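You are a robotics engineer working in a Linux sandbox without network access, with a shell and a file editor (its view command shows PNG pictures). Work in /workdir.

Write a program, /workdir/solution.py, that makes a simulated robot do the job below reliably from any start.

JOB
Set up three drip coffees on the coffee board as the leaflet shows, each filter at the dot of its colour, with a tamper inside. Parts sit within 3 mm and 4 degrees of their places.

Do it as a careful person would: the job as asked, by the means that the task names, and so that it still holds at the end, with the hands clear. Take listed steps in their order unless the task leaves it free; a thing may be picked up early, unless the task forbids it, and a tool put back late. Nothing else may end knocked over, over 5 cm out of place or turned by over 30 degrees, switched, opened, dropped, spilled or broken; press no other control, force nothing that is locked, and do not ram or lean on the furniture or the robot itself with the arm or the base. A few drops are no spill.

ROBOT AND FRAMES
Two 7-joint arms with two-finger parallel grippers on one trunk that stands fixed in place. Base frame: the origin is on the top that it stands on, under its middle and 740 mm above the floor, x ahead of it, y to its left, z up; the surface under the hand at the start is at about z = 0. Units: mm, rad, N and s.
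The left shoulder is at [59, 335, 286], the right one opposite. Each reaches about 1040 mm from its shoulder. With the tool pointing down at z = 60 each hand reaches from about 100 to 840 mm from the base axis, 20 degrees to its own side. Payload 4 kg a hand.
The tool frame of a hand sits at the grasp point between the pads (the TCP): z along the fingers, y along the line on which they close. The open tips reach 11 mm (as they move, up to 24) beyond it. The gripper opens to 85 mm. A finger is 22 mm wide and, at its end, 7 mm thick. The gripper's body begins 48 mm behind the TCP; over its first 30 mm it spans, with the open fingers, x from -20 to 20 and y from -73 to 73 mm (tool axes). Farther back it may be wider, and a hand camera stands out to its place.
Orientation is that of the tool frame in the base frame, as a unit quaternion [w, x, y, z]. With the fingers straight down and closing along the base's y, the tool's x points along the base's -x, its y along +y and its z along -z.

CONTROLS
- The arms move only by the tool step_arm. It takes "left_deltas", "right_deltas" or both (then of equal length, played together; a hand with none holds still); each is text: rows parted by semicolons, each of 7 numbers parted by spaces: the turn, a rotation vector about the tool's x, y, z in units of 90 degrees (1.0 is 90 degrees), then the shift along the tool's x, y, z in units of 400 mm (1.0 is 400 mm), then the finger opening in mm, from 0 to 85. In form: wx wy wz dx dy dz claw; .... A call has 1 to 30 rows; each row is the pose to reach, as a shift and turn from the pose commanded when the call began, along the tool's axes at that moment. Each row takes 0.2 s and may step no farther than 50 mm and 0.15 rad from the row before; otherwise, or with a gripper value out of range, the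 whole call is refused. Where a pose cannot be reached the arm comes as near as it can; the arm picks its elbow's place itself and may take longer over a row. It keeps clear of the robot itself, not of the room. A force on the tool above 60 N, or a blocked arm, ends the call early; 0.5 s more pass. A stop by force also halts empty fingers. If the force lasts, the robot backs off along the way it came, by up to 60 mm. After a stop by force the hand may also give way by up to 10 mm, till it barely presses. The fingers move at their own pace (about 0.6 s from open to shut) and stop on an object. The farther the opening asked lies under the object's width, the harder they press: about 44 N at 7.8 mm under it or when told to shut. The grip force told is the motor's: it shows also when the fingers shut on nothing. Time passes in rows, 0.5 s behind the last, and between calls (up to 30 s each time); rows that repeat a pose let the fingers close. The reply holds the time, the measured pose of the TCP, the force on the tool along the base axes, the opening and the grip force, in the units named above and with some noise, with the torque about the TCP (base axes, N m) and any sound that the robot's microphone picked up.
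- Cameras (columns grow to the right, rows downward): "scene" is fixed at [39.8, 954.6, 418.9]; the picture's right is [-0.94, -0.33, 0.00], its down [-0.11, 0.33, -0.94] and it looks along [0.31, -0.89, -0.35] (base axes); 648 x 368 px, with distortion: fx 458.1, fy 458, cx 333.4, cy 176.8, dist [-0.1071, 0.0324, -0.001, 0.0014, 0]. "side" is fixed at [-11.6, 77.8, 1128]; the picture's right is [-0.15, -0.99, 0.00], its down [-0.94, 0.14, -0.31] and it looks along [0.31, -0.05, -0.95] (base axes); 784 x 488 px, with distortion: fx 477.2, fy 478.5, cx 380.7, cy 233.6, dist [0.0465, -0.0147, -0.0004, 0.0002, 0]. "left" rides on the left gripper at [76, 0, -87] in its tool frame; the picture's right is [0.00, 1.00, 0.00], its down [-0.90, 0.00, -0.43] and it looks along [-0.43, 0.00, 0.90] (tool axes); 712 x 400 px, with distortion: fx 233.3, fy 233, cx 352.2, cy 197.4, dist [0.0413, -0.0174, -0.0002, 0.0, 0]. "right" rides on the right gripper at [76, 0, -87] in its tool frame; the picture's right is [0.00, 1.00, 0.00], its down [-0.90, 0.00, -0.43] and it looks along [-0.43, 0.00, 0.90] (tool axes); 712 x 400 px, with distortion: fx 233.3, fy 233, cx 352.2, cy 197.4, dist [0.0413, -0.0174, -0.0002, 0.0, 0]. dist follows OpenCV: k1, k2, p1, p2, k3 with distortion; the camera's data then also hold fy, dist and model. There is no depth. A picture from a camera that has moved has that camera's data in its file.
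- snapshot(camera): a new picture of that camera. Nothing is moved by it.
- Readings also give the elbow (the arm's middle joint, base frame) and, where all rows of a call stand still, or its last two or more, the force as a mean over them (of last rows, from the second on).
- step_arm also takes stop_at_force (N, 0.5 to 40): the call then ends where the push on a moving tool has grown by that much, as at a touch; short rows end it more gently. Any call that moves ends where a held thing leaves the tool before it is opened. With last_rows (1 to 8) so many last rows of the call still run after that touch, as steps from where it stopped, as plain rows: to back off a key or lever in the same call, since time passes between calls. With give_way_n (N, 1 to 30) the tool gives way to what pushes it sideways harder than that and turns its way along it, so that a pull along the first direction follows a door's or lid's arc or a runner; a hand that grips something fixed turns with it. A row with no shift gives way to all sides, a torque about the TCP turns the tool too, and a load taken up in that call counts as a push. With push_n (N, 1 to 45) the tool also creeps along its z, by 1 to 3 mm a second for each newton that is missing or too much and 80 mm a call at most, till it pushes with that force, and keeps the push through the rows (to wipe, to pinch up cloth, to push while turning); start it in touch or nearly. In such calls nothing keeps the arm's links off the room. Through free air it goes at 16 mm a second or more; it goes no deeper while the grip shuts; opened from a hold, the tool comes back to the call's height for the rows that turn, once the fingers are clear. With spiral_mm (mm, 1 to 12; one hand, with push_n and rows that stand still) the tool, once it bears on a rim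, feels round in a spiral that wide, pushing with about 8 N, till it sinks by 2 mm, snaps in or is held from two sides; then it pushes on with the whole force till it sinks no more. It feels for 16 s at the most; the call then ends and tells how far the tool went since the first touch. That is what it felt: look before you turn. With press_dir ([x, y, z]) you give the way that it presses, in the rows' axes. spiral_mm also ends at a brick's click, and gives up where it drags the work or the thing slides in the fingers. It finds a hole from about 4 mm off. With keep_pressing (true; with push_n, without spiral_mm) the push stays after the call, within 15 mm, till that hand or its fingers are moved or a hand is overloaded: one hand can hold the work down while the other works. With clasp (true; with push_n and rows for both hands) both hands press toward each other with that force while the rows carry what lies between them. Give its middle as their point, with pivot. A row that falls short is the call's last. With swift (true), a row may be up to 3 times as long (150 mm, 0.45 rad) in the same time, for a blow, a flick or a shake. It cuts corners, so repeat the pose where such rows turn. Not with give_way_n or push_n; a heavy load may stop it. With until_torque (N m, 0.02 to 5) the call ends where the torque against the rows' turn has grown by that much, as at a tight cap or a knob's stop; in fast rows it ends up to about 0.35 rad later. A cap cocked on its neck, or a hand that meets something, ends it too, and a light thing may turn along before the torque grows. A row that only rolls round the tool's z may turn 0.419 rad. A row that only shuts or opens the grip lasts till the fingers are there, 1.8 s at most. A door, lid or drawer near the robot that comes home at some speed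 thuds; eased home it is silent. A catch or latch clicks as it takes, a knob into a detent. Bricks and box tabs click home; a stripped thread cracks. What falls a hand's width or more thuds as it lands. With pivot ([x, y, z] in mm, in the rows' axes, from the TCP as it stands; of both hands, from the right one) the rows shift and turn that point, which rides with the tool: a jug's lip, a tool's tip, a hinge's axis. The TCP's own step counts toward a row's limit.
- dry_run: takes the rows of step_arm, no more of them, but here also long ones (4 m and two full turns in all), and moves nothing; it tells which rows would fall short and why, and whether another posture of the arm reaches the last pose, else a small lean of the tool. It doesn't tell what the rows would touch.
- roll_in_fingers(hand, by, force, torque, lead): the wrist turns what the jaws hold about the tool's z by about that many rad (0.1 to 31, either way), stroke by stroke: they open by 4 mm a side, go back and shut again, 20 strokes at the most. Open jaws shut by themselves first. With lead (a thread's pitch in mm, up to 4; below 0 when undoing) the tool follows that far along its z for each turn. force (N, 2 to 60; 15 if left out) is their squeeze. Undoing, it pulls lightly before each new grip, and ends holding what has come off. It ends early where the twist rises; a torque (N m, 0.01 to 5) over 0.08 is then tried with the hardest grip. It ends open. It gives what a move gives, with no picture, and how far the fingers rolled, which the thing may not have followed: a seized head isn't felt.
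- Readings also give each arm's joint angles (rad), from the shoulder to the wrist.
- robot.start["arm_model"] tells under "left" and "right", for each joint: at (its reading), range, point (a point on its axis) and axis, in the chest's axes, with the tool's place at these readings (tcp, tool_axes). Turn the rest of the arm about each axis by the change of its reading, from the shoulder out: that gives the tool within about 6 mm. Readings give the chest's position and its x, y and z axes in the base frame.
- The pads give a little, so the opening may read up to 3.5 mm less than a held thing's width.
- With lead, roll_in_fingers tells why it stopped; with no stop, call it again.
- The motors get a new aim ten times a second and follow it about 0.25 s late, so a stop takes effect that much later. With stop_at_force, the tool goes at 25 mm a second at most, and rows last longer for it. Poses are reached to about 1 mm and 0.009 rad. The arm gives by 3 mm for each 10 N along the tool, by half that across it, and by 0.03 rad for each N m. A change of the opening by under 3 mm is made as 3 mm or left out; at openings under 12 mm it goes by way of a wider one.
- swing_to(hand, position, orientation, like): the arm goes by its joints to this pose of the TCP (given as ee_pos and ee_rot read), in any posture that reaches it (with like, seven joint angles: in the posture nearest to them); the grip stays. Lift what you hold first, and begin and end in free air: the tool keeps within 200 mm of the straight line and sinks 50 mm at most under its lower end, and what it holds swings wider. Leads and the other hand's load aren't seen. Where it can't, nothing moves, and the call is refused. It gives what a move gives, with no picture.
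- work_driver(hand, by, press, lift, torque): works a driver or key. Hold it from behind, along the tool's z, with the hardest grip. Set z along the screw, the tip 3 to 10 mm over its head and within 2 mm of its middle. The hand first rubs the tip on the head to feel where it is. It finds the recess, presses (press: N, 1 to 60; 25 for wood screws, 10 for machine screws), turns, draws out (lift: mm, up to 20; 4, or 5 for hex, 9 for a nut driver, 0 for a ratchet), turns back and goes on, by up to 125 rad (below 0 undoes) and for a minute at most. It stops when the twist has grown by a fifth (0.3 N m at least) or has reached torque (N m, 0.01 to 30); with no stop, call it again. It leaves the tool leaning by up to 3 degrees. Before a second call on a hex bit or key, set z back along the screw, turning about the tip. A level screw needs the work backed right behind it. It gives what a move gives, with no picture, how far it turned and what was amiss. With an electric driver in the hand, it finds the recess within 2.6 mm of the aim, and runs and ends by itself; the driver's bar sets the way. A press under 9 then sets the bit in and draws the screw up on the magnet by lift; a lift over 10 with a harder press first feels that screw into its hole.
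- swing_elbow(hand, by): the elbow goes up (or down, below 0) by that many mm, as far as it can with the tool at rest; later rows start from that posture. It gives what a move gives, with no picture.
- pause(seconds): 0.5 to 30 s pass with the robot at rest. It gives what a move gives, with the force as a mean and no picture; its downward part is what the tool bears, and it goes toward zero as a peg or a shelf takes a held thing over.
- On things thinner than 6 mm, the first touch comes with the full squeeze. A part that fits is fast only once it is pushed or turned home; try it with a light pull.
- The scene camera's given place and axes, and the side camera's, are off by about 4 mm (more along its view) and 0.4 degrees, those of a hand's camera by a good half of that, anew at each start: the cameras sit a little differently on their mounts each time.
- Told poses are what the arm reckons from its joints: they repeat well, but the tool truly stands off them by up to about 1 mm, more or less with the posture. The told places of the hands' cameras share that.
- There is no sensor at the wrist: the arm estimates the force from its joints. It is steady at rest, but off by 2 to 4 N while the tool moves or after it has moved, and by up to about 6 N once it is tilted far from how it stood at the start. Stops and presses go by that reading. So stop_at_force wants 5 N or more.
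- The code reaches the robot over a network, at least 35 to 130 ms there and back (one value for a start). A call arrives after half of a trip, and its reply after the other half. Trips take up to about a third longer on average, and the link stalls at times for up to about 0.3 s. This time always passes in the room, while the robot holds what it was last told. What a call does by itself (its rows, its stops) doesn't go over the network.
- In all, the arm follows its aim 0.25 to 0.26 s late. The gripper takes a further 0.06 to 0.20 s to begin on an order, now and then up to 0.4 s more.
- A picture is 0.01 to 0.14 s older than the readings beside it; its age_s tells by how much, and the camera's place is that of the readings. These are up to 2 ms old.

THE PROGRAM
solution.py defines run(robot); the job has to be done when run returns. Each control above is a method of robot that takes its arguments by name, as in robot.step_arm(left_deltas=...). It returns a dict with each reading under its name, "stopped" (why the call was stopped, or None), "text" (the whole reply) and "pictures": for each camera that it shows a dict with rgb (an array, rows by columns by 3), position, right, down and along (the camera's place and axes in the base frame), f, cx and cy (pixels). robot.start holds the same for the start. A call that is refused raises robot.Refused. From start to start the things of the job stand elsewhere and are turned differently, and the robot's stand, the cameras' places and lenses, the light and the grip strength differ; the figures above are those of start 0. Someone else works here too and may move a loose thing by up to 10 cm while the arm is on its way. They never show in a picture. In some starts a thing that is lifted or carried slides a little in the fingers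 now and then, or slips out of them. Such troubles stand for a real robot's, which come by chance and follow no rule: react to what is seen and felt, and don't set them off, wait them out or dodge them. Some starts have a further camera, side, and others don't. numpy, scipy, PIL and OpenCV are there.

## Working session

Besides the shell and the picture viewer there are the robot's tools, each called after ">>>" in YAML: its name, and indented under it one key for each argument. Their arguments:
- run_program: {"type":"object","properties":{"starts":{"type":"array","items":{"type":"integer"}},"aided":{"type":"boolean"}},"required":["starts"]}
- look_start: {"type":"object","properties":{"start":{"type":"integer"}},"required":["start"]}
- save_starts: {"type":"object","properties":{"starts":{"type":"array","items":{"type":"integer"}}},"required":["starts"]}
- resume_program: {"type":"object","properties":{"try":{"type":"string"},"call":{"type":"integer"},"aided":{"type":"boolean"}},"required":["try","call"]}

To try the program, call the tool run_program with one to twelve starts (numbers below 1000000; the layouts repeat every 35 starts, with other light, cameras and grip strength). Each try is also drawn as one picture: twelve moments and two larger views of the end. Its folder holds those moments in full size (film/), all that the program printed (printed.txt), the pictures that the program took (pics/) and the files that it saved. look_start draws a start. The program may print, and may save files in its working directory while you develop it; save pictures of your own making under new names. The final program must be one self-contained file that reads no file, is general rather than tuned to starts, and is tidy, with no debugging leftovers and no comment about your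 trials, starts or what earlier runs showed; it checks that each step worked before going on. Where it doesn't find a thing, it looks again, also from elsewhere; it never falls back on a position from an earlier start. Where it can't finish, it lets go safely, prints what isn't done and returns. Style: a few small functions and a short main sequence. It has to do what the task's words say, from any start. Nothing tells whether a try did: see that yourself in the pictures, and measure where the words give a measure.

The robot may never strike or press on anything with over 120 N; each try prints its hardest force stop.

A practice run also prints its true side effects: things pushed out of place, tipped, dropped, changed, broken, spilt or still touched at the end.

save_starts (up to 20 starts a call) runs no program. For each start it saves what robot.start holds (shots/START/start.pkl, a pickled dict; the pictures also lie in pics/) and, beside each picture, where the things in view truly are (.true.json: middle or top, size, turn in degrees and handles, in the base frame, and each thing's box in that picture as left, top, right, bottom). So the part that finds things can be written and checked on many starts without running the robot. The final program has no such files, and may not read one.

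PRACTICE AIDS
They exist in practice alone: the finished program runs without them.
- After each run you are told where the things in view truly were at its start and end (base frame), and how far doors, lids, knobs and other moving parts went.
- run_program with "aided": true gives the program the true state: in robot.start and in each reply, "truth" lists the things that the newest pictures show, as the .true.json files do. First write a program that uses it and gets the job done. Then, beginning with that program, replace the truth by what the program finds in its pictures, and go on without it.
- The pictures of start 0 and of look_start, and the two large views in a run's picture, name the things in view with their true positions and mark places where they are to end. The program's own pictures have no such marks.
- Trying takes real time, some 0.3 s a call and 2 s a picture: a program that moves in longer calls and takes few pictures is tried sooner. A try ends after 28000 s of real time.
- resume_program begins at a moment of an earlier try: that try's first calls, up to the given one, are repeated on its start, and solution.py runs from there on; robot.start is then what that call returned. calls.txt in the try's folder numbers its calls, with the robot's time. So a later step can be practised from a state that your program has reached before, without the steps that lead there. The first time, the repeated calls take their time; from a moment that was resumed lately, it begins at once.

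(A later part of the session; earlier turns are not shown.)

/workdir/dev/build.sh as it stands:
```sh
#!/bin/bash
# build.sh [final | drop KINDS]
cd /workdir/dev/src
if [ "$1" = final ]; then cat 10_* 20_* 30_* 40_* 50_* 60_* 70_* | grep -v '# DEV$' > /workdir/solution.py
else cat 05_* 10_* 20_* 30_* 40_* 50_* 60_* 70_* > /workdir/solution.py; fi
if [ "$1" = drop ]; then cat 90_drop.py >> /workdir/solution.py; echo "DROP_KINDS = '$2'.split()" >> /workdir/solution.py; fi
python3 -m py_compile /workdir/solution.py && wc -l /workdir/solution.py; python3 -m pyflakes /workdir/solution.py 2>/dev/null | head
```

>>> run_program:
  starts: [25,26,27,28,29,30,31,32,33,34]

```text
start 25: the program ran to its end; ended at 578 s after 380 calls; force stops 0; side effects: none; picture: runs/028_start25/film.png
truly, at the start (base frame, mm): small coffee glass middle [468.0, 168.0, 41.0], turned -103.0 degrees; red drip plate middle [344.0, 486.0, 8.0], turned 81.0 degrees; red filter cup middle [497.0, -21.0, 30.0], turned -35.0 degrees; coffee tamper middle [353.0, -223.0, 18.0], turned -4.0 degrees; red filter lid middle [119.0, -147.0, 14.0], turned -53.0 degrees; small coffee glass middle [314.0, 380.0, 41.0], turned -111.0 degrees; blue drip plate middle [500.0, 430.0, 8.0], turned 0.0 degrees; blue filter cup middle [218.0, 98.0, 30.0], turned -89.0 degrees; coffee tamper middle [492.0, -275.0, 18.0], turned 1.0 degrees; blue filter lid middle [254.0, -202.0, 14.0], turned -126.0 degrees; small coffee glass middle [179.0, 289.0, 41.0], turned 162.0 degrees; gold drip plate middle [170.0, 481.0, 8.0], turned 41.0 degrees; gold filter cup middle [201.0, -14.0, 30.0], turned -115.0 degrees; coffee tamper middle [352.0, -359.0, 18.0], turned -145.0 degrees; gold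 filter lid middle [582.0, -396.0, 14.0], turned 89.0 degrees; leaflet middle [658.0, 196.0, 133.0], turned -91.0 degrees
truly, at the end (base frame, mm): small coffee glass middle [344.0, 209.0, 57.0], turned -105.0 degrees; red drip plate middle [344.0, 209.0, 100.0], turned 59.0 degrees; red filter cup middle [344.0, 209.0, 126.0], turned -23.0 degrees; coffee tamper middle [345.0, 209.0, 136.0], turned 38.0 degrees; red filter lid middle [344.0, 209.0, 164.0], turned -7.0 degrees; small coffee glass middle [345.0, -8.0, 57.0], turned 173.0 degrees; blue drip plate middle [345.0, 101.0, 100.0], turned 9.0 degrees; blue filter cup middle [345.0, 101.0, 126.0], turned -72.0 degrees; coffee tamper middle [344.0, 100.0, 136.0], turned 50.0 degrees; blue filter lid middle [345.0, 101.0, 164.0], turned -103.0 degrees; small coffee glass middle [345.0, 101.0, 57.0], turned 37.0 degrees; gold drip plate middle [344.0, -8.0, 100.0], turned -93.0 degrees; gold filter cup middle [346.0, -7.0, 126.0], turned -118.0 degrees; coffee tamper middle [346.0, -7.0, 136.0], turned -91.0 degrees; gold filter lid middle [345.0, -7.0, 164.0], turned 144.0 degrees
All three coffees are set up.

start 26: the program ran to its end; ended at 554 s after 376 calls; force stops 0; side effects: none; picture: runs/028_start26/film.png
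truly, at the start (base frame, mm): small coffee glass middle [209.0, 186.0, 41.0], turned 156.0 degrees; red drip plate middle [248.0, 377.0, 8.0], turned -102.0 degrees; red filter cup middle [552.0, -527.0, 30.0], turned 66.0 degrees; coffee tamper middle [212.0, -571.0, 18.0], turned -20.0 degrees; red filter lid middle [270.0, -358.0, 14.0], turned -127.0 degrees; small coffee glass middle [369.0, 246.0, 41.0], turned 62.0 degrees; blue drip plate middle [484.0, 299.0, 8.0], turned -154.0 degrees; blue filter cup middle [115.0, -131.0, 30.0], turned -126.0 degrees; coffee tamper middle [378.0, -319.0, 18.0], turned -76.0 degrees; blue filter lid middle [431.0, -48.0, 14.0], turned 111.0 degrees; small coffee glass middle [415.0, 80.0, 41.0], turned -49.0 degrees; gold drip plate middle [50.0, 196.0, 8.0], turned 48.0 degrees; gold filter cup middle [487.0, -327.0, 30.0], turned -134.0 degrees; coffee tamper middle [364.0, -428.0, 18.0], turned 86.0 degrees; gold filter lid middle [437.0, -178.0, 14.0], turned -7.0 degrees; leaflet middle [590.0, -49.0, 133.0], turned -88.0 degrees
truly, at the end (base frame, mm): small coffee glass middle [295.0, -50.0, 57.0], turned 126.0 degrees; red drip plate middle [294.0, 59.0, 100.0], turned 45.0 degrees; red filter cup middle [294.0, 58.0, 126.0], turned 147.0 degrees; coffee tamper middle [295.0, -159.0, 136.0], turned 74.0 degrees; red filter lid middle [294.0, 58.0, 164.0], turned -61.0 degrees; small coffee glass middle [295.0, -158.0, 57.0], turned -2.0 degrees; blue drip plate middle [295.0, -50.0, 100.0], turned 92.0 degrees; blue filter cup middle [294.0, -50.0, 126.0], turned -116.0 degrees; coffee tamper middle [294.0, 58.0, 136.0], turned -19.0 degrees; blue filter lid middle [294.0, -50.0, 164.0], turned 168.0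 degrees; small coffee glass middle [295.0, 59.0, 57.0], turned -63.0 degrees; gold drip plate middle [295.0, -159.0, 100.0], turned -51.0 degrees; gold filter cup middle [294.0, -159.0, 126.0], turned -98.0 degrees; coffee tamper middle [294.0, -51.0, 136.0], turned 154.0 degrees; gold filter lid middle [295.0, -159.0, 164.0], turned 38.0 degrees
All three coffees are set up.

start 27: the program ran to its end; ended at 708 s after 453 calls; force stops 0; side effects: none; picture: runs/028_start27/film.png
truly, at the start (base frame, mm): small coffee glass middle [158.0, -52.0, 41.0], turned 31.0 degrees; red drip plate middle [373.0, 271.0, 8.0], turned -96.0 degrees; red filter cup middle [148.0, -490.0, 30.0], turned -53.0 degrees; coffee tamper middle [295.0, -501.0, 18.0], turned 10.0 degrees; red filter lid middle [342.0, -398.0, 14.0], turned 176.0 degrees; small coffee glass middle [526.0, 104.0, 41.0], turned -28.0 degrees; blue drip plate middle [516.0, 337.0, 8.0], turned -117.0 degrees; blue filter cup middle [155.0, -258.0, 30.0], turned -106.0 degrees; coffee tamper middle [328.0, -613.0, 18.0], turned 33.0 degrees; blue filter lid middle [214.0, -374.0, 14.0], turned 27.0 degrees; small coffee glass middle [182.0, 99.0, 41.0], turned 72.0 degrees; gold drip plate middle [156.0, 241.0, 8.0], turned -159.0 degrees; gold filter cup middle [466.0, -103.0, 30.0], turned -52.0 degrees; coffee tamper middle [544.0, -538.0, 18.0], turned 136.0 degrees; gold filter lid middle [462.0, -286.0, 14.0], turned 111.0 degrees; leaflet middle [634.0, -178.0, 133.0], turned -94.0 degrees
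truly, at the end (base frame, mm): small coffee glass middle [344.0, -100.0, 57.0], turned -42.0 degrees; red drip plate middle [344.0, 8.0, 100.0], turned -134.0 degrees; red filter cup middle [345.0, 8.0, 126.0], turned 123.0 degrees; coffee tamper middle [344.0, 8.0, 136.0], turned 96.0 degrees; red filter lid middle [344.0, 8.0, 164.0], turned -121.0 degrees; small coffee glass middle [344.0, -208.0, 57.0], turned -96.0 degrees; blue drip plate middle [344.0, -100.0, 100.0], turned 170.0 degrees; blue filter cup middle [345.0, -100.0, 126.0], turned 40.0 degrees; coffee tamper middle [343.0, -210.0, 136.0], turned 102.0 degrees; blue filter lid middle [345.0, -100.0, 164.0], turned -158.0 degrees; small coffee glass middle [344.0, 8.0, 57.0], turned 85.0 degrees; gold drip plate middle [344.0, -207.0, 100.0], turned -36.0 degrees; gold filter cup middle [344.0, -209.0, 126.0], turned -44.0 degrees; coffee tamper middle [345.0, -99.0, 136.0], turned -161.0 degrees; gold filter lid middle [344.0, -208.0, 164.0], turned 174.0 degrees
the red cup slipped out of the fingers; trying again
All three coffees are set up.

start 28: the program ran to its end; ended at 616 s after 396 calls; force stops 0; side effects: none; picture: runs/028_start28/film.png
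truly, at the start (base frame, mm): small coffee glass middle [342.0, 526.0, 41.0], turned -44.0 degrees; red drip plate middle [476.0, 407.0, 8.0], turned 170.0 degrees; red filter cup middle [448.0, -368.0, 30.0], turned -113.0 degrees; coffee tamper middle [267.0, -280.0, 18.0], turned -63.0 degrees; red filter lid middle [663.0, -265.0, 14.0], turned 26.0 degrees; small coffee glass middle [248.0, 357.0, 41.0], turned 179.0 degrees; blue drip plate middle [456.0, 569.0, 8.0], turned -37.0 degrees; blue filter cup middle [476.0, -101.0, 30.0], turned -22.0 degrees; coffee tamper middle [418.0, -283.0, 18.0], turned 79.0 degrees; blue filter lid middle [298.0, -125.0, 14.0], turned -56.0 degrees; small coffee glass middle [123.0, 123.0, 41.0], turned -104.0 degrees; gold drip plate middle [369.0, 401.0, 8.0], turned 10.0 degrees; gold filter cup middle [149.0, -255.0, 30.0], turned 76.0 degrees; coffee tamper middle [520.0, -255.0, 18.0], turned -22.0 degrees; gold filter lid middle [341.0, -374.0, 14.0], turned 54.0 degrees; coffee board middle [338.0, 100.0, 12.0], turned -90.0 degrees
truly, at the end (base frame, mm): small coffee glass middle [345.0, -8.0, 57.0], turned -151.0 degrees; red drip plate middle [344.0, 209.0, 100.0], turned 167.0 degrees; red filter cup middle [344.0, 208.0, 126.0], turned -46.0 degrees; coffee tamper middle [345.0, 208.0, 136.0], turned -60.0 degrees; red filter lid middle [344.0, 208.0, 164.0], turned 97.0 degrees; small coffee glass middle [345.0, 209.0, 57.0], turned 152.0 degrees; blue drip plate middle [345.0, 101.0, 100.0], turned -63.0 degrees; blue filter cup middle [345.0, 100.0, 126.0], turned 20.0 degrees; coffee tamper middle [345.0, 100.0, 136.0], turned 128.0 degrees; blue filter lid middle [345.0, 100.0, 164.0], turned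 -41.0 degrees; small coffee glass middle [344.0, 100.0, 57.0], turned -114.0 degrees; gold drip plate middle [345.0, -8.0, 100.0], turned -74.0 degrees; gold filter cup middle [345.0, -8.0, 126.0], turned -170.0 degrees; coffee tamper middle [346.0, -8.0, 136.0], turned 17.0 degrees; gold filter lid middle [346.0, -8.0, 164.0], turned 112.0 degrees
All three coffees are set up.

start 29: the program ran to its end; ended at 620 s after 411 calls; force stops 0; side effects: none; picture: runs/028_start29/film.png
truly, at the start (base frame, mm): small coffee glass middle [206.0, 52.0, 41.0], turned -26.0 degrees; red drip plate middle [537.0, 291.0, 8.0], turned -180.0 degrees; red filter cup middle [459.0, -5.0, 30.0], turned -40.0 degrees; coffee tamper middle [151.0, -239.0, 18.0], turned 64.0 degrees; red filter lid middle [468.0, -226.0, 14.0], turned 67.0 degrees; small coffee glass middle [115.0, 200.0, 41.0], turned -13.0 degrees; blue drip plate middle [501.0, 404.0, 8.0], turned 65.0 degrees; blue filter cup middle [235.0, -450.0, 30.0], turned -33.0 degrees; coffee tamper middle [229.0, -355.0, 18.0], turned -26.0 degrees; blue filter lid middle [508.0, -455.0, 14.0], turned -59.0 degrees; small coffee glass middle [460.0, 124.0, 41.0], turned -165.0 degrees; gold drip plate middle [251.0, 237.0, 8.0], turned 170.0 degrees; gold filter cup middle [202.0, -72.0, 30.0], turned 13.0 degrees; coffee tamper middle [391.0, -351.0, 18.0], turned -124.0 degrees; gold filter lid middle [367.0, -267.0, 14.0], turned 1.0 degrees; leaflet middle [653.0, -3.0, 133.0], turned -94.0 degrees
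truly, at the end (base frame, mm): small coffee glass middle [345.0, 0.0, 57.0], turned -27.0 degrees; red drip plate middle [344.0, 109.0, 100.0], turned 85.0 degrees; red filter cup middle [344.0, 109.0, 126.0], turned -37.0 degrees; coffee tamper middle [344.0, 109.0, 136.0], turned 118.0 degrees; red filter lid middle [344.0, 109.0, 164.0], turned 106.0 degrees; small coffee glass middle [345.0, -108.0, 57.0], turned -133.0 degrees; blue drip plate middle [346.0, 1.0, 100.0], turned -10.0 degrees; blue filter cup middle [344.0, 0.0, 126.0], turned 72.0 degrees; coffee tamper middle [345.0, -108.0, 136.0], turned -97.0 degrees; blue filter lid middle [344.0, 1.0, 164.0], turned 7.0 degrees; small coffee glass middle [344.0, 108.0, 57.0], turned -176.0 degrees; gold drip plate middle [344.0, -108.0, 100.0], turned 62.0 degrees; gold filter cup middle [344.0, -108.0, 126.0], turned -61.0 degrees; coffee tamper middle [343.0, 0.0, 136.0], turned -71.0 degrees; gold filter lid middle [344.0, -108.0, 164.0], turned 28.0 degrees
All three coffees are set up.

start 30: the program ran to its end; ended at 584 s after 383 calls; force stops 0; side effects: none; picture: runs/028_start30/film.png
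truly, at the start (base frame, mm): small coffee glass middle [476.0, -2.0, 41.0], turned 80.0 degrees; red drip plate middle [471.0, 112.0, 8.0], turned -71.0 degrees; red filter cup middle [209.0, 9.0, 30.0], turned -36.0 degrees; coffee tamper middle [223.0, -152.0, 18.0], turned -130.0 degrees; red filter lid middle [172.0, -501.0, 14.0], turned -8.0 degrees; small coffee glass middle [119.0, 201.0, 41.0], turned -49.0 degrees; blue drip plate middle [479.0, 299.0, 8.0], turned -170.0 degrees; blue filter cup middle [407.0, -499.0, 30.0], turned 159.0 degrees; coffee tamper middle [258.0, -347.0, 18.0], turned 75.0 degrees; blue filter lid middle [362.0, -296.0, 14.0], turned -162.0 degrees; small coffee glass middle [374.0, 254.0, 41.0], turned -19.0 degrees; gold drip plate middle [354.0, 466.0, 8.0], turned 118.0 degrees; gold filter cup middle [578.0, -309.0, 30.0], turned -105.0 degrees; coffee tamper middle [511.0, -496.0, 18.0], turned 175.0 degrees; gold filter lid middle [190.0, -265.0, 14.0], turned 106.0 degrees; leaflet middle [648.0, 41.0, 133.0], turned -89.0 degrees
truly, at the end (base frame, mm): small coffee glass middle [345.0, 0.0, 57.0], turned 106.0 degrees; red drip plate middle [344.0, 107.0, 100.0], turned -141.0 degrees; red filter cup middle [344.0, 108.0, 126.0], turned -13.0 degrees; coffee tamper middle [344.0, 108.0, 136.0], turned -97.0 degrees; red filter lid middle [344.0, 108.0, 164.0], turned 106.0 degrees; small coffee glass middle [344.0, -108.0, 57.0], turned -173.0 degrees; blue drip plate middle [345.0, 1.0, 100.0], turned 129.0 degrees; blue filter cup middle [345.0, 0.0, 126.0], turned -111.0 degrees; coffee tamper middle [345.0, 1.0, 136.0], turned 126.0 degrees; blue filter lid middle [344.0, -1.0, 164.0], turned -124.0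 degrees; small coffee glass middle [344.0, 108.0, 57.0], turned -43.0 degrees; gold drip plate middle [343.0, -109.0, 100.0], turned 21.0 degrees; gold filter cup middle [344.0, -108.0, 126.0], turned -117.0 degrees; coffee tamper middle [345.0, -109.0, 136.0], turned -126.0 degrees; gold filter lid middle [345.0, -108.0, 164.0], turned -83.0 degrees
All three coffees are set up.

start 31: the program ran to its end; ended at 852 s after 494 calls; force stops 0; side effects: none; picture: runs/028_start31/film.png
truly, at the start (base frame, mm): small coffee glass middle [167.0, 305.0, 41.0], turned 129.0 degrees; red drip plate middle [415.0, 340.0, 8.0], turned -53.0 degrees; red filter cup middle [-6.0, -193.0, 30.0], turned -121.0 degrees; coffee tamper middle [160.0, -403.0, 18.0], turned -159.0 degrees; red filter lid middle [132.0, -142.0, 14.0], turned 121.0 degrees; small coffee glass middle [126.0, 184.0, 41.0], turned 173.0 degrees; blue drip plate middle [411.0, 175.0, 8.0], turned -99.0 degrees; blue filter cup middle [139.0, 28.0, 30.0], turned 10.0 degrees; coffee tamper middle [293.0, -440.0, 18.0], turned 74.0 degrees; blue filter lid middle [410.0, 13.0, 14.0], turned 80.0 degrees; small coffee glass middle [523.0, 402.0, 41.0], turned 110.0 degrees; gold drip plate middle [71.0, 486.0, 8.0], turned -118.0 degrees; gold filter cup middle [143.0, -254.0, 30.0], turned -170.0 degrees; coffee tamper middle [399.0, -293.0, 18.0], turned -4.0 degrees; gold filter lid middle [537.0, -304.0, 14.0], turned 8.0 degrees; leaflet middle [602.0, 111.0, 133.0], turned -86.0 degrees
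truly, at the end (base frame, mm): small coffee glass middle [293.0, 209.0, 57.0], turned 106.0 degrees; red drip plate middle [294.0, 209.0, 100.0], turned -52.0 degrees; red filter cup middle [295.0, 208.0, 126.0], turned -97.0 degrees; coffee tamper middle [295.0, 100.0, 136.0], turned 133.0 degrees; red filter lid middle [294.0, 208.0, 164.0], turned 160.0 degrees; small coffee glass middle [294.0, 100.0, 57.0], turned 167.0 degrees; blue drip plate middle [293.0, 101.0, 100.0], turned 27.0 degrees; blue filter cup middle [295.0, 100.0, 126.0], turned 109.0 degrees; coffee tamper middle [295.0, -8.0, 136.0], turned 153.0 degrees; blue filter lid middle [294.0, 100.0, 164.0], turned 3.0 degrees; small coffee glass middle [295.0, -9.0, 57.0], turned -2.0 degrees; gold drip plate middle [295.0, -9.0, 100.0], turned -19.0 degrees; gold filter cup middle [295.0, -7.0, 126.0], turned -45.0 degrees; coffee tamper middle [294.0, 208.0, 136.0], turned 53.0 degrees; gold filter lid middle [295.0, -6.0, 164.0], turned 59.0 degrees
the blue cup slipped out of the fingers; trying again
the tamper was not gripped; trying again
the left arm did not get where it was sent; trying again
the tamper was not gripped; trying again
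the left arm did not get where it was sent; trying again
the left arm did not get where it was sent; trying again
the left arm did not get where it was sent; trying again
All three coffees are set up.

start 32: the program ran to its end; ended at 578 s after 379 calls; force stops 0; side effects: none; picture: runs/028_start32/film.png
truly, at the start (base frame, mm): small coffee glass middle [213.0, 337.0, 41.0], turned -28.0 degrees; red drip plate middle [404.0, 427.0, 8.0], turned -159.0 degrees; red filter cup middle [460.0, -36.0, 30.0], turned 117.0 degrees; coffee tamper middle [202.0, -417.0, 18.0], turned 52.0 degrees; red filter lid middle [375.0, -134.0, 14.0], turned 168.0 degrees; small coffee glass middle [221.0, 59.0, 41.0], turned 88.0 degrees; blue drip plate middle [420.0, 544.0, 8.0], turned -96.0 degrees; blue filter cup middle [120.0, 58.0, 30.0], turned -74.0 degrees; coffee tamper middle [453.0, -265.0, 18.0], turned 131.0 degrees; blue filter lid middle [364.0, -381.0, 14.0], turned -11.0 degrees; small coffee glass middle [465.0, 222.0, 41.0], turned -44.0 degrees; gold drip plate middle [140.0, 445.0, 8.0], turned -31.0 degrees; gold filter cup middle [454.0, 55.0, 30.0], turned -7.0 degrees; coffee tamper middle [457.0, -358.0, 18.0], turned -140.0 degrees; gold filter lid middle [114.0, -60.0, 14.0], turned -160.0 degrees; coffee tin lid middle [650.0, 500.0, 92.0], turned -90.0 degrees
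truly, at the end (base frame, mm): small coffee glass middle [344.0, -7.0, 57.0], turned -96.0 degrees; red drip plate middle [343.0, 208.0, 100.0], turned -167.0 degrees; red filter cup middle [344.0, 209.0, 126.0], turned -173.0 degrees; coffee tamper middle [344.0, -8.0, 136.0], turned -38.0 degrees; red filter lid middle [344.0, 208.0, 164.0], turned -147.0 degrees; small coffee glass middle [344.0, 100.0, 57.0], turned 153.0 degrees; blue drip plate middle [344.0, 101.0, 100.0], turned -121.0 degrees; blue filter cup middle [344.0, 101.0, 126.0], turned -84.0 degrees; coffee tamper middle [344.0, 209.0, 136.0], turned -176.0 degrees; blue filter lid middle [344.0, 101.0, 164.0], turned 56.0 degrees; small coffee glass middle [344.0, 209.0, 57.0], turned -52.0 degrees; gold drip plate middle [343.0, -9.0, 100.0], turned 147.0 degrees; gold filter cup middle [344.0, -8.0, 126.0], turned -66.0 degrees; coffee tamper middle [343.0, 102.0, 136.0], turned -79.0 degrees; gold filter lid middle [344.0, -8.0, 164.0], turned -130.0 degrees
All three coffees are set up.

start 33: the program ran to its end; ended at 603 s after 404 calls; force stops 0; side effects: none; picture: runs/028_start33/film.png
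truly, at the start (base frame, mm): small coffee glass middle [272.0, 352.0, 41.0], turned 75.0 degrees; red drip plate middle [375.0, 418.0, 8.0], turned -103.0 degrees; red filter cup middle [99.0, -180.0, 30.0], turned 36.0 degrees; coffee tamper middle [203.0, -341.0, 18.0], turned -176.0 degrees; red filter lid middle [460.0, -313.0, 14.0], turned -30.0 degrees; small coffee glass middle [191.0, 103.0, 41.0], turned 151.0 degrees; blue drip plate middle [407.0, 575.0, 8.0], turned 30.0 degrees; blue filter cup middle [368.0, -385.0, 30.0], turned -179.0 degrees; coffee tamper middle [364.0, -222.0, 18.0], turned 138.0 degrees; blue filter lid middle [616.0, -219.0, 14.0], turned 105.0 degrees; small coffee glass middle [454.0, 128.0, 41.0], turned 21.0 degrees; gold drip plate middle [225.0, 561.0, 8.0], turned -45.0 degrees; gold filter cup middle [222.0, -174.0, 30.0], turned 118.0 degrees; coffee tamper middle [540.0, -124.0, 18.0], turned 142.0 degrees; gold filter lid middle [174.0, -27.0, 14.0], turned 144.0 degrees; leaflet middle [642.0, 193.0, 133.0], turned -93.0 degrees
truly, at the end (base frame, mm): small coffee glass middle [344.0, -8.0, 57.0], turned 5.0 degrees; red drip plate middle [345.0, 208.0, 100.0], turned -111.0 degrees; red filter cup middle [343.0, 208.0, 126.0], turned 99.0 degrees; coffee tamper middle [344.0, -9.0, 136.0], turned 122.0 degrees; red filter lid middle [344.0, 208.0, 164.0], turned 30.0 degrees; small coffee glass middle [344.0, 100.0, 57.0], turned -143.0 degrees; blue drip plate middle [344.0, 100.0, 100.0], turned 1.0 degrees; blue filter cup middle [343.0, 100.0, 126.0], turned -97.0 degrees; coffee tamper middle [343.0, 100.0, 136.0], turned 174.0 degrees; blue filter lid middle [344.0, 100.0, 164.0], turned 151.0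 degrees; small coffee glass middle [345.0, 207.0, 57.0], turned 21.0 degrees; gold drip plate middle [344.0, -8.0, 100.0], turned -164.0 degrees; gold filter cup middle [344.0, -9.0, 126.0], turned 122.0 degrees; coffee tamper middle [342.0, 209.0, 136.0], turned -179.0 degrees; gold filter lid middle [344.0, -8.0, 164.0], turned 123.0 degrees
All three coffees are set up.

start 34: the program ran to its end; ended at 676 s after 424 calls; force stops 0; side effects: none; picture: runs/028_start34/film.png
truly, at the start (base frame, mm): small coffee glass middle [199.0, 304.0, 41.0], turned 108.0 degrees; red drip plate middle [313.0, 577.0, 8.0], turned -2.0 degrees; red filter cup middle [372.0, -41.0, 30.0], turned 53.0 degrees; coffee tamper middle [231.0, -36.0, 18.0], turned 10.0 degrees; red filter lid middle [133.0, 169.0, 14.0], turned -6.0 degrees; small coffee glass middle [296.0, 438.0, 41.0], turned 35.0 degrees; blue drip plate middle [423.0, 436.0, 8.0], turned 136.0 degrees; blue filter cup middle [221.0, -141.0, 30.0], turned -162.0 degrees; coffee tamper middle [336.0, -182.0, 18.0], turned 84.0 degrees; blue filter lid middle [440.0, -155.0, 14.0], turned 152.0 degrees; small coffee glass middle [471.0, 539.0, 41.0], turned -173.0 degrees; gold drip plate middle [106.0, 460.0, 8.0], turned -98.0 degrees; gold filter cup middle [463.0, 259.0, 30.0], turned 145.0 degrees; coffee tamper middle [562.0, -179.0, 18.0], turned 31.0 degrees; gold filter lid middle [467.0, 50.0, 14.0], turned -162.0 degrees; coffee tin lid middle [650.0, 600.0, 92.0], turned -90.0 degrees
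truly, at the end (base frame, mm): small coffee glass middle [343.0, 201.0, 57.0], turned 159.0 degrees; red drip plate middle [344.0, 308.0, 100.0], turned -35.0 degrees; red filter cup middle [345.0, 308.0, 126.0], turned 98.0 degrees; coffee tamper middle [344.0, 308.0, 136.0], turned 71.0 degrees; red filter lid middle [344.0, 307.0, 164.0], turned -77.0 degrees; small coffee glass middle [344.0, 308.0, 57.0], turned 6.0 degrees; blue drip plate middle [344.0, 199.0, 100.0], turned 65.0 degrees; blue filter cup middle [345.0, 200.0, 126.0], turned -83.0 degrees; coffee tamper middle [344.0, 200.0, 136.0], turned 114.0 degrees; blue filter lid middle [344.0, 199.0, 164.0], turned -171.0 degrees; small coffee glass middle [344.0, 92.0, 57.0], turned 105.0 degrees; gold drip plate middle [343.0, 92.0, 100.0], turned 61.0 degrees; gold filter cup middle [345.0, 92.0, 126.0], turned 25.0 degrees; coffee tamper middle [345.0, 92.0, 136.0], turned 65.0 degrees; gold filter lid middle [344.0, 91.0, 164.0], turned 162.0 degrees
the glass slipped out of the fingers; trying again
All three coffees are set up.
```

```bash
cd /workdir/runs/028_start31; ls; wc -l calls.txt; head -5 calls.txt | cut -c1-300; grep -n -i -E "stop|short|left the|block" calls.txt | cut -c1-330 | head -40; cp /workdir/solution.py /workdir/dev/old/solution_028.py; cp -r /workdir/dev/src /workdir/dev/old/src_028
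```

```text
calls.txt
film
film.png
pics
printed.txt
solution.py
494 calls.txt
1 4.4 s step_arm
2 5.7 s swing_to
3 9.8 s step_arm
4 11.8 s swing_to
5 13.2 s step_arm
```

View /workdir/runs/028_start31/film.png

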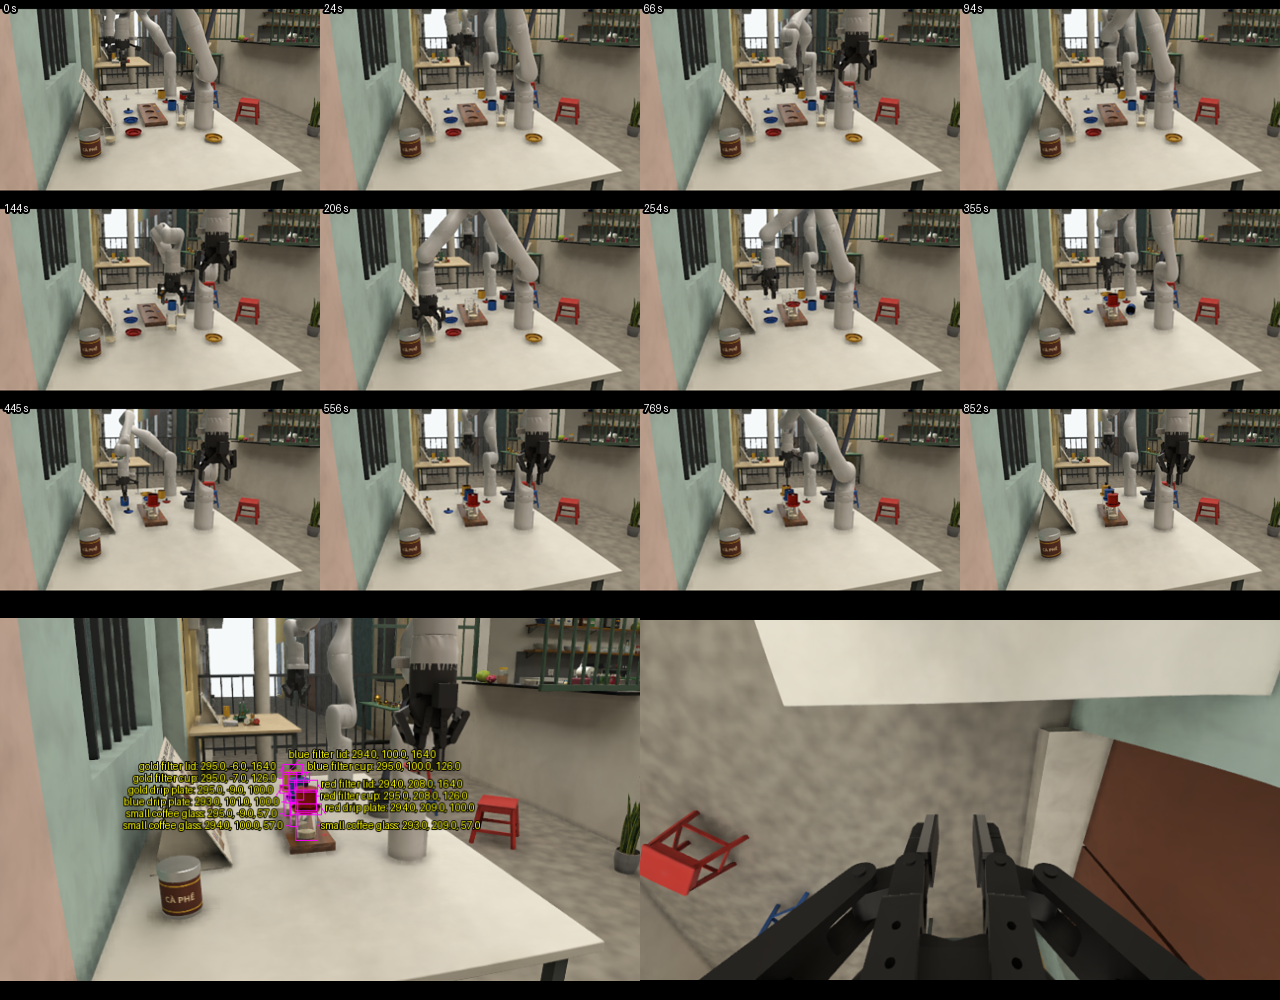

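```bash
cd /workdir/dev; ./build.sh; awk 'NR>300 && NR<420' /workdir/runs/028_start31/calls.txt | awk '{printf "%s:%s:%s ", $1,$2,substr($4,1,4)}'
```

```text
1531 /workdir/solution.py
301:488.9:snap 302:492.4:step 303:492.4:snap 304:494.6:step 305:494.6:snap 306:496.0:step 307:497.2:step 308:498.5:step 309:498.5:snap 310:500.4:step 311:505.2:step 312:505.2:snap 313:506.8:step 314:506.9:snap 315:507.9:step 316:510.2:step 317:510.9:step 318:511.9:step 319:512.9:step 320:515.2:step 321:515.3:snap 322:522.2:step 323:524.1:step 324:527.3:swin 325:534.1:step 326:539.0:step 327:539.1:snap 328:541.0:step 329:541.0:snap 330:542.4:step 331:543.2:step 332:544.3:step 333:545.6:step 334:546.5:step 335:547.3:step 336:556.2:swin 337:563.0:step 338:567.9:step 339:568.0:snap 340:569.9:step 341:571.2:step 342:572.1:step 343:572.8:step 344:580.5:swin 345:587.4:step 346:592.4:step 347:592.4:snap 348:594.5:step 349:594.5:snap 350:595.7:step 351:596.5:step 352:597.6:step 353:599.0:step 354:599.9:step 355:600.6:step 356:608.3:swin 357:615.3:step 358:620.2:step 359:620.3:snap 360:622.4:step 361:622.5:snap 362:623.6:step 363:624.6:step 364:625.4:step 365:626.2:step 366:636.9:swin 367:644.5:step 368:650.1:step 369:650.2:snap 370:652.2:step 371:653.1:step 372:654.0:step 373:654.8:step 374:662.2:swin 375:669.7:step 376:675.4:step 377:675.4:snap 378:677.5:step 379:677.6:snap 380:678.7:step 381:679.9:step 382:680.8:step 383:681.5:step 384:689.1:swin 385:695.9:step 386:700.9:step 387:700.9:snap 388:703.0:step 389:703.0:snap 390:704.4:step 391:705.6:step 392:706.8:step 393:706.9:snap 394:709.5:step 395:713.6:step 396:713.7:snap 397:715.2:step 398:715.3:snap 399:716.4:step 400:718.6:step 401:719.3:step 402:720.6:step 403:721.5:step 404:723.3:step 405:723.4:snap 406:728.4:step 407:729.8:swin 408:732.9:step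 409:733.0:snap 410:735.1:step 411:735.1:snap 412:736.4:step 413:737.6:step 414:738.6:step 415:738.6:snap 416:740.5:step 417:744.9:step 418:744.9:snap 419:746.5:step 
```

>>> run_program:
  starts: [31]
  aided: true

```text
start 31: the program ran to its end; ended at 1134 s after 577 calls; force stops 0; side effects: none; picture: runs/029_start31/film.png
truly, at the start (base frame, mm): small coffee glass middle [167.0, 305.0, 41.0], turned 129.0 degrees; red drip plate middle [415.0, 340.0, 8.0], turned -53.0 degrees; red filter cup middle [-6.0, -193.0, 30.0], turned -121.0 degrees; coffee tamper middle [160.0, -403.0, 18.0], turned -159.0 degrees; red filter lid middle [132.0, -142.0, 14.0], turned 121.0 degrees; small coffee glass middle [126.0, 184.0, 41.0], turned 173.0 degrees; blue drip plate middle [411.0, 175.0, 8.0], turned -99.0 degrees; blue filter cup middle [139.0, 28.0, 30.0], turned 10.0 degrees; coffee tamper middle [293.0, -440.0, 18.0], turned 74.0 degrees; blue filter lid middle [410.0, 13.0, 14.0], turned 80.0 degrees; small coffee glass middle [523.0, 402.0, 41.0], turned 110.0 degrees; gold drip plate middle [71.0, 486.0, 8.0], turned -118.0 degrees; gold filter cup middle [143.0, -254.0, 30.0], turned -170.0 degrees; coffee tamper middle [399.0, -293.0, 18.0], turned -4.0 degrees; gold filter lid middle [537.0, -304.0, 14.0], turned 8.0 degrees; leaflet middle [602.0, 111.0, 133.0], turned -86.0 degrees
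truly, at the end (base frame, mm): small coffee glass middle [295.0, -8.0, 57.0], turned 12.0 degrees; red drip plate middle [415.0, 340.0, 8.0], turned -53.0 degrees; red filter cup middle [-6.0, -193.0, 30.0], turned -121.0 degrees; coffee tamper middle [295.0, -8.0, 136.0], turned 121.0 degrees; red filter lid middle [132.0, -142.0, 14.0], turned 121.0 degrees; small coffee glass middle [295.0, 100.0, 57.0], turned 152.0 degrees; blue drip plate middle [295.0, 100.0, 100.0], turned -119.0 degrees; blue filter cup middle [294.0, 100.0, 126.0], turned 10.0 degrees; coffee tamper middle [293.0, -440.0, 18.0], turned 74.0 degrees; blue filter lid middle [293.0, 100.0, 164.0], turned 2.0 degrees; small coffee glass middle [523.0, 402.0, 41.0], turned 110.0 degrees; gold drip plate middle [294.0, -6.0, 100.0], turned 16.0 degrees; gold filter cup middle [295.0, -8.0, 126.0], turned -54.0 degrees; coffee tamper middle [294.0, 101.0, 136.0], turned 52.0 degrees; gold filter lid middle [295.0, -7.0, 164.0], turned 58.0 degrees
.4 0.3] tilt 1 tool tilt -0.00
  below gold cup score 1.00 err [-0.7 0.7 0.0] tilt 0 off [-1.1 -1.4]
  held  [0.0 -0.1 -0.6] lean -0.0 score 0.97 err [-0.8 0.5 -0.3] tilt 1 tool tilt -0.00
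  over gold lid [0.3 -0.1 11.0]
  seated gold lid [0.1 0.2 0.1]
  check gold lid score 0.90 err [-0.7 -0.1 0.0] tilt 0 off [1.3 0.7]
  cup off [1.3 0.7 0. ]
Not done: glass at the red dot, plate at the red dot, cup at the red dot, tamper at the red dot, lid at the red dot
robot time 1133.6 wall 1738 cpu 187
                                                                                                                                                                                                                                                                                                                                                                                                                                                                                                                                                                                                                                                                                                                                                                                                                                                                                                                                                                                                                                                                                                                                                                                                                                                                                                                                                                                                                                                                                                                                                                                                                                                                                                                                                                                                                                                                                                                                                                                                                                                                                .
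```

```bash
cd /workdir/runs/029_start31; grep -v -E '^  (held|below|over|seated|check|cup off)' printed.txt | cut -c1-260 | head -70
```

```text
  dots 17 rms 0.14 [-0.8 4.2] [1.11] ('[1.3 1.8 0.5]', '[-0.07 -0.08 0.00]')
  dots 15 rms 0.13 [0.9 0.0] [0.48] ('[2.2 -0.8 2.3]', '[-0.07 0.22 0.08]')
board [288.0 100.1 0.0] 0.27 ('red', 'blue', 'gold') leaflet [502 106 0] 2.9 parts 16 t 108.0
  red plate [415 340] 0.80 e0; blue plate [411 174] 0.79 e1; gold lid [536 -304] 0.79 e1; tamper [398 -292] 0.79 e1; blue cup [139 28] 0.79 e0; blue lid [410 13] 0.79 e0; tamper [291 -440] 0.79 e2; red lid [131 -142] 0.78 e1; gold plate [72 485] 0.78 e2; tampe
t108.0 plan glass [166 305 0] ('left', '[110.05 -0.23 77.37 2.62 -0.59 0.00]', 76) 2.53
  far glass score 0.00 err [0.3 -0.3 0.0] tilt 0
the glass is not where it was; trying again
  fallen? glass lying False [167 305 41] head 0 agree [1.21 1.16 0.71] err [0.4 0.0 0.0] tilt 0
t145.7 plan glass [167 305 0] ('left', '[111.15 -0.23 77.37 2.62 -0.59 0.00]', 76) 2.54
  far glass score 0.00 err [0.5 -0.1 0.0] tilt 0
the glass is not where it was; trying again
  fallen? glass lying False [167 305 41] head 0 agree [1.22 1.15 0.62] err [0.3 0.2 0.0] tilt 0
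t176.8 plan glass [167 305 0] ('left', '[111.01 -0.23 77.37 2.62 -0.59 0.00]', 76) 2.54
  far glass score 0.00 err [0.4 -0.1 0.0] tilt 0
the glass is not where it was; trying again
  fallen? glass lying False [167 305 41] head 0 agree [1.02 1.15 0.92] err [0.2 -0.2 0.0] tilt 0
t208.8 plan glass [167 305 0] ('left', '[110.98 -0.23 77.37 2.62 -0.59 0.00]', 76) 2.55
  far glass score 0.00 err [0.5 -0.4 0.0] tilt 0
the glass is not where it was; trying again
  fallen? glass lying False [167 305 41] head 0 agree [1.18 1.09 0.92] err [0.3 -0.2 0.0] tilt 0
t240.3 plan glass [167 305 0] ('left', '[111.10 -0.23 77.37 2.62 -0.59 0.00]', 76) 2.55
  far glass score 0.00 err [0.2 0.1 0.0] tilt 0
the glass is not where it was; trying again
  t271.5 DRIFT left [0.64 0.53 1.51 2.38 -0.46 1.31 0.42]
  fallen? glass lying False [167 305 41] head 0 agree [1.12 1.09 0.95] err [0.4 -0.2 0.0] tilt 0
t271.5 plan glass [167 305 0] ('left', '[111.25 -0.23 77.37 2.62 -0.59 0.00]', 76) 2.55
  t282.6 DRIFT left [1.03 -0.56 1.53 1.68 0.56 1.51 2.19]
  far glass score 0.00 err [0.6 -0.2 0.0] tilt 0
the glass is not where it was; trying again
  fallen? glass lying False [167 305 41] head 0 agree [1.20 1.12 0.80] err [0.4 -0.1 0.0] tilt 0
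t315.6 plan glass [167 305 0] ('left', '[111.17 -0.23 77.37 2.62 -0.59 0.00]', 76) 2.54
  far glass score 0.00 err [0.4 0.0 0.0] tilt 0
the glass is not where it was; trying again
  fallen? glass lying False [167 305 41] head 0 agree [1.19 1.16 0.69] err [0.2 -0.0 0.0] tilt 0
t347.2 plan glass [167 305 0] ('left', '[111.03 -0.23 77.37 2.62 -0.59 0.00]', 76) 2.54
  far glass score 0.00 err [0.4 -0.0 0.0] tilt 0
the glass is not where it was; trying again
  fallen? glass lying False [167 305 41] head 0 agree [1.24 1.13 0.97] err [0.3 -0.0 0.0] tilt 0
t378.1 plan glass [167 305 0] ('left', '[111.04 -0.23 77.37 2.62 -0.59 0.00]', 76) 2.54
  far glass score 0.00 err [0.1 -0.1 0.0] tilt 0
the glass is not where it was; trying again
  fallen? glass lying False [167 305 41] head 0 agree [1.16 1.06 0.92] err [0.2 -0.1 0.0] tilt 0
t408.9 plan glass [167 305 0] ('left', '[110.96 -0.23 77.37 2.62 -0.59 0.00]', 76) 2.55
  far glass score 0.00 err [0.8 -0.1 0.0] tilt 0
the glass is not where it was; trying again
  fallen? glass lying False [167 305 41] head 0 agree [1.17 1.10 0.92] err [0.3 -0.1 0.0] tilt 0
t439.9 plan glass [167 305 0] ('left', '[111.11 -0.23 77.37 2.62 -0.59 0.00]', 76) 2.54
  far glass score 0.00 err [0.5 -0.2 0.0] tilt 0
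the glass is not where it was; trying again
  fallen? glass lying False [167 305 41] head 0 agree [1.18 1.14 0.76] err [0.2 0.0 0.0] tilt 0
t470.6 plan glass [167 305 0] ('left', '[110.98 -0.23 77.37 2.62 -0.59 0.00]', 76) 2.54
  far glass score 0.00 err [0.4 -0.1 0.0] tilt 0
the glass is not where it was; trying again
  fallen? glass lying False [167 305 41] head 0 agree [1.13 1.10 0.97] err [0.2 -0.2 0.0] tilt 0
t501.3 plan glass [127 184 0] ('right', '[518.07 -1.44 75.71 0.52 0.00 0.00]', 76) 1.06
  far glass score 0.83 err [-0.5 0.4 0.0] tilt 0
  near glass score 0.83 err [-0.3 0.3 0.0] tilt 0
  grip glass score 1.00 err [-0.2 1.3 0.0] tilt 0 w 56.9 in tool [-0.2 1.3 75.8]
t542.6 plan glass [167 305 0] ('left', '[110.99 -0.23 77.37 2.62 -0.59 0.00]', 76) 2.56
  far glass score 0.00 err [0.3 -0.2 0.0] tilt 0
the glass is not where it was; trying again
  fallen? glass lying False [167 305 41] head 0 agree [1.16 1.17 0.70] err [0.3 0.0 0.0] tilt 0
t577.8 plan glass [167 305 0] ('left', '[111.03 -0.23 77.37 2.62 -0.59 0.00]', 76) 2.56
  far glass score 0.00 err [0.0 0.1 0.0] tilt 0
the glass is not where it was; trying again
  fallen? glass lying False [167 305 41] head 0 agree [1.10 1.13 0.83] err [0.4 -0.2 0.0] tilt 0
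t608.6 plan glass [167 305 0] ('left', '[111.22 -0.23 77.37 2.62 -0.59 0.00]', 76) 2.56
  far glass score 0.00 err [0.4 -0.1 0.0] tilt 0
the glass is not where it was; trying again
  fallen? glass lying False [167 305 41] head 0 agree [1.14 1.12 0.98] err [0.1 -0.1 0.0] tilt 0
```

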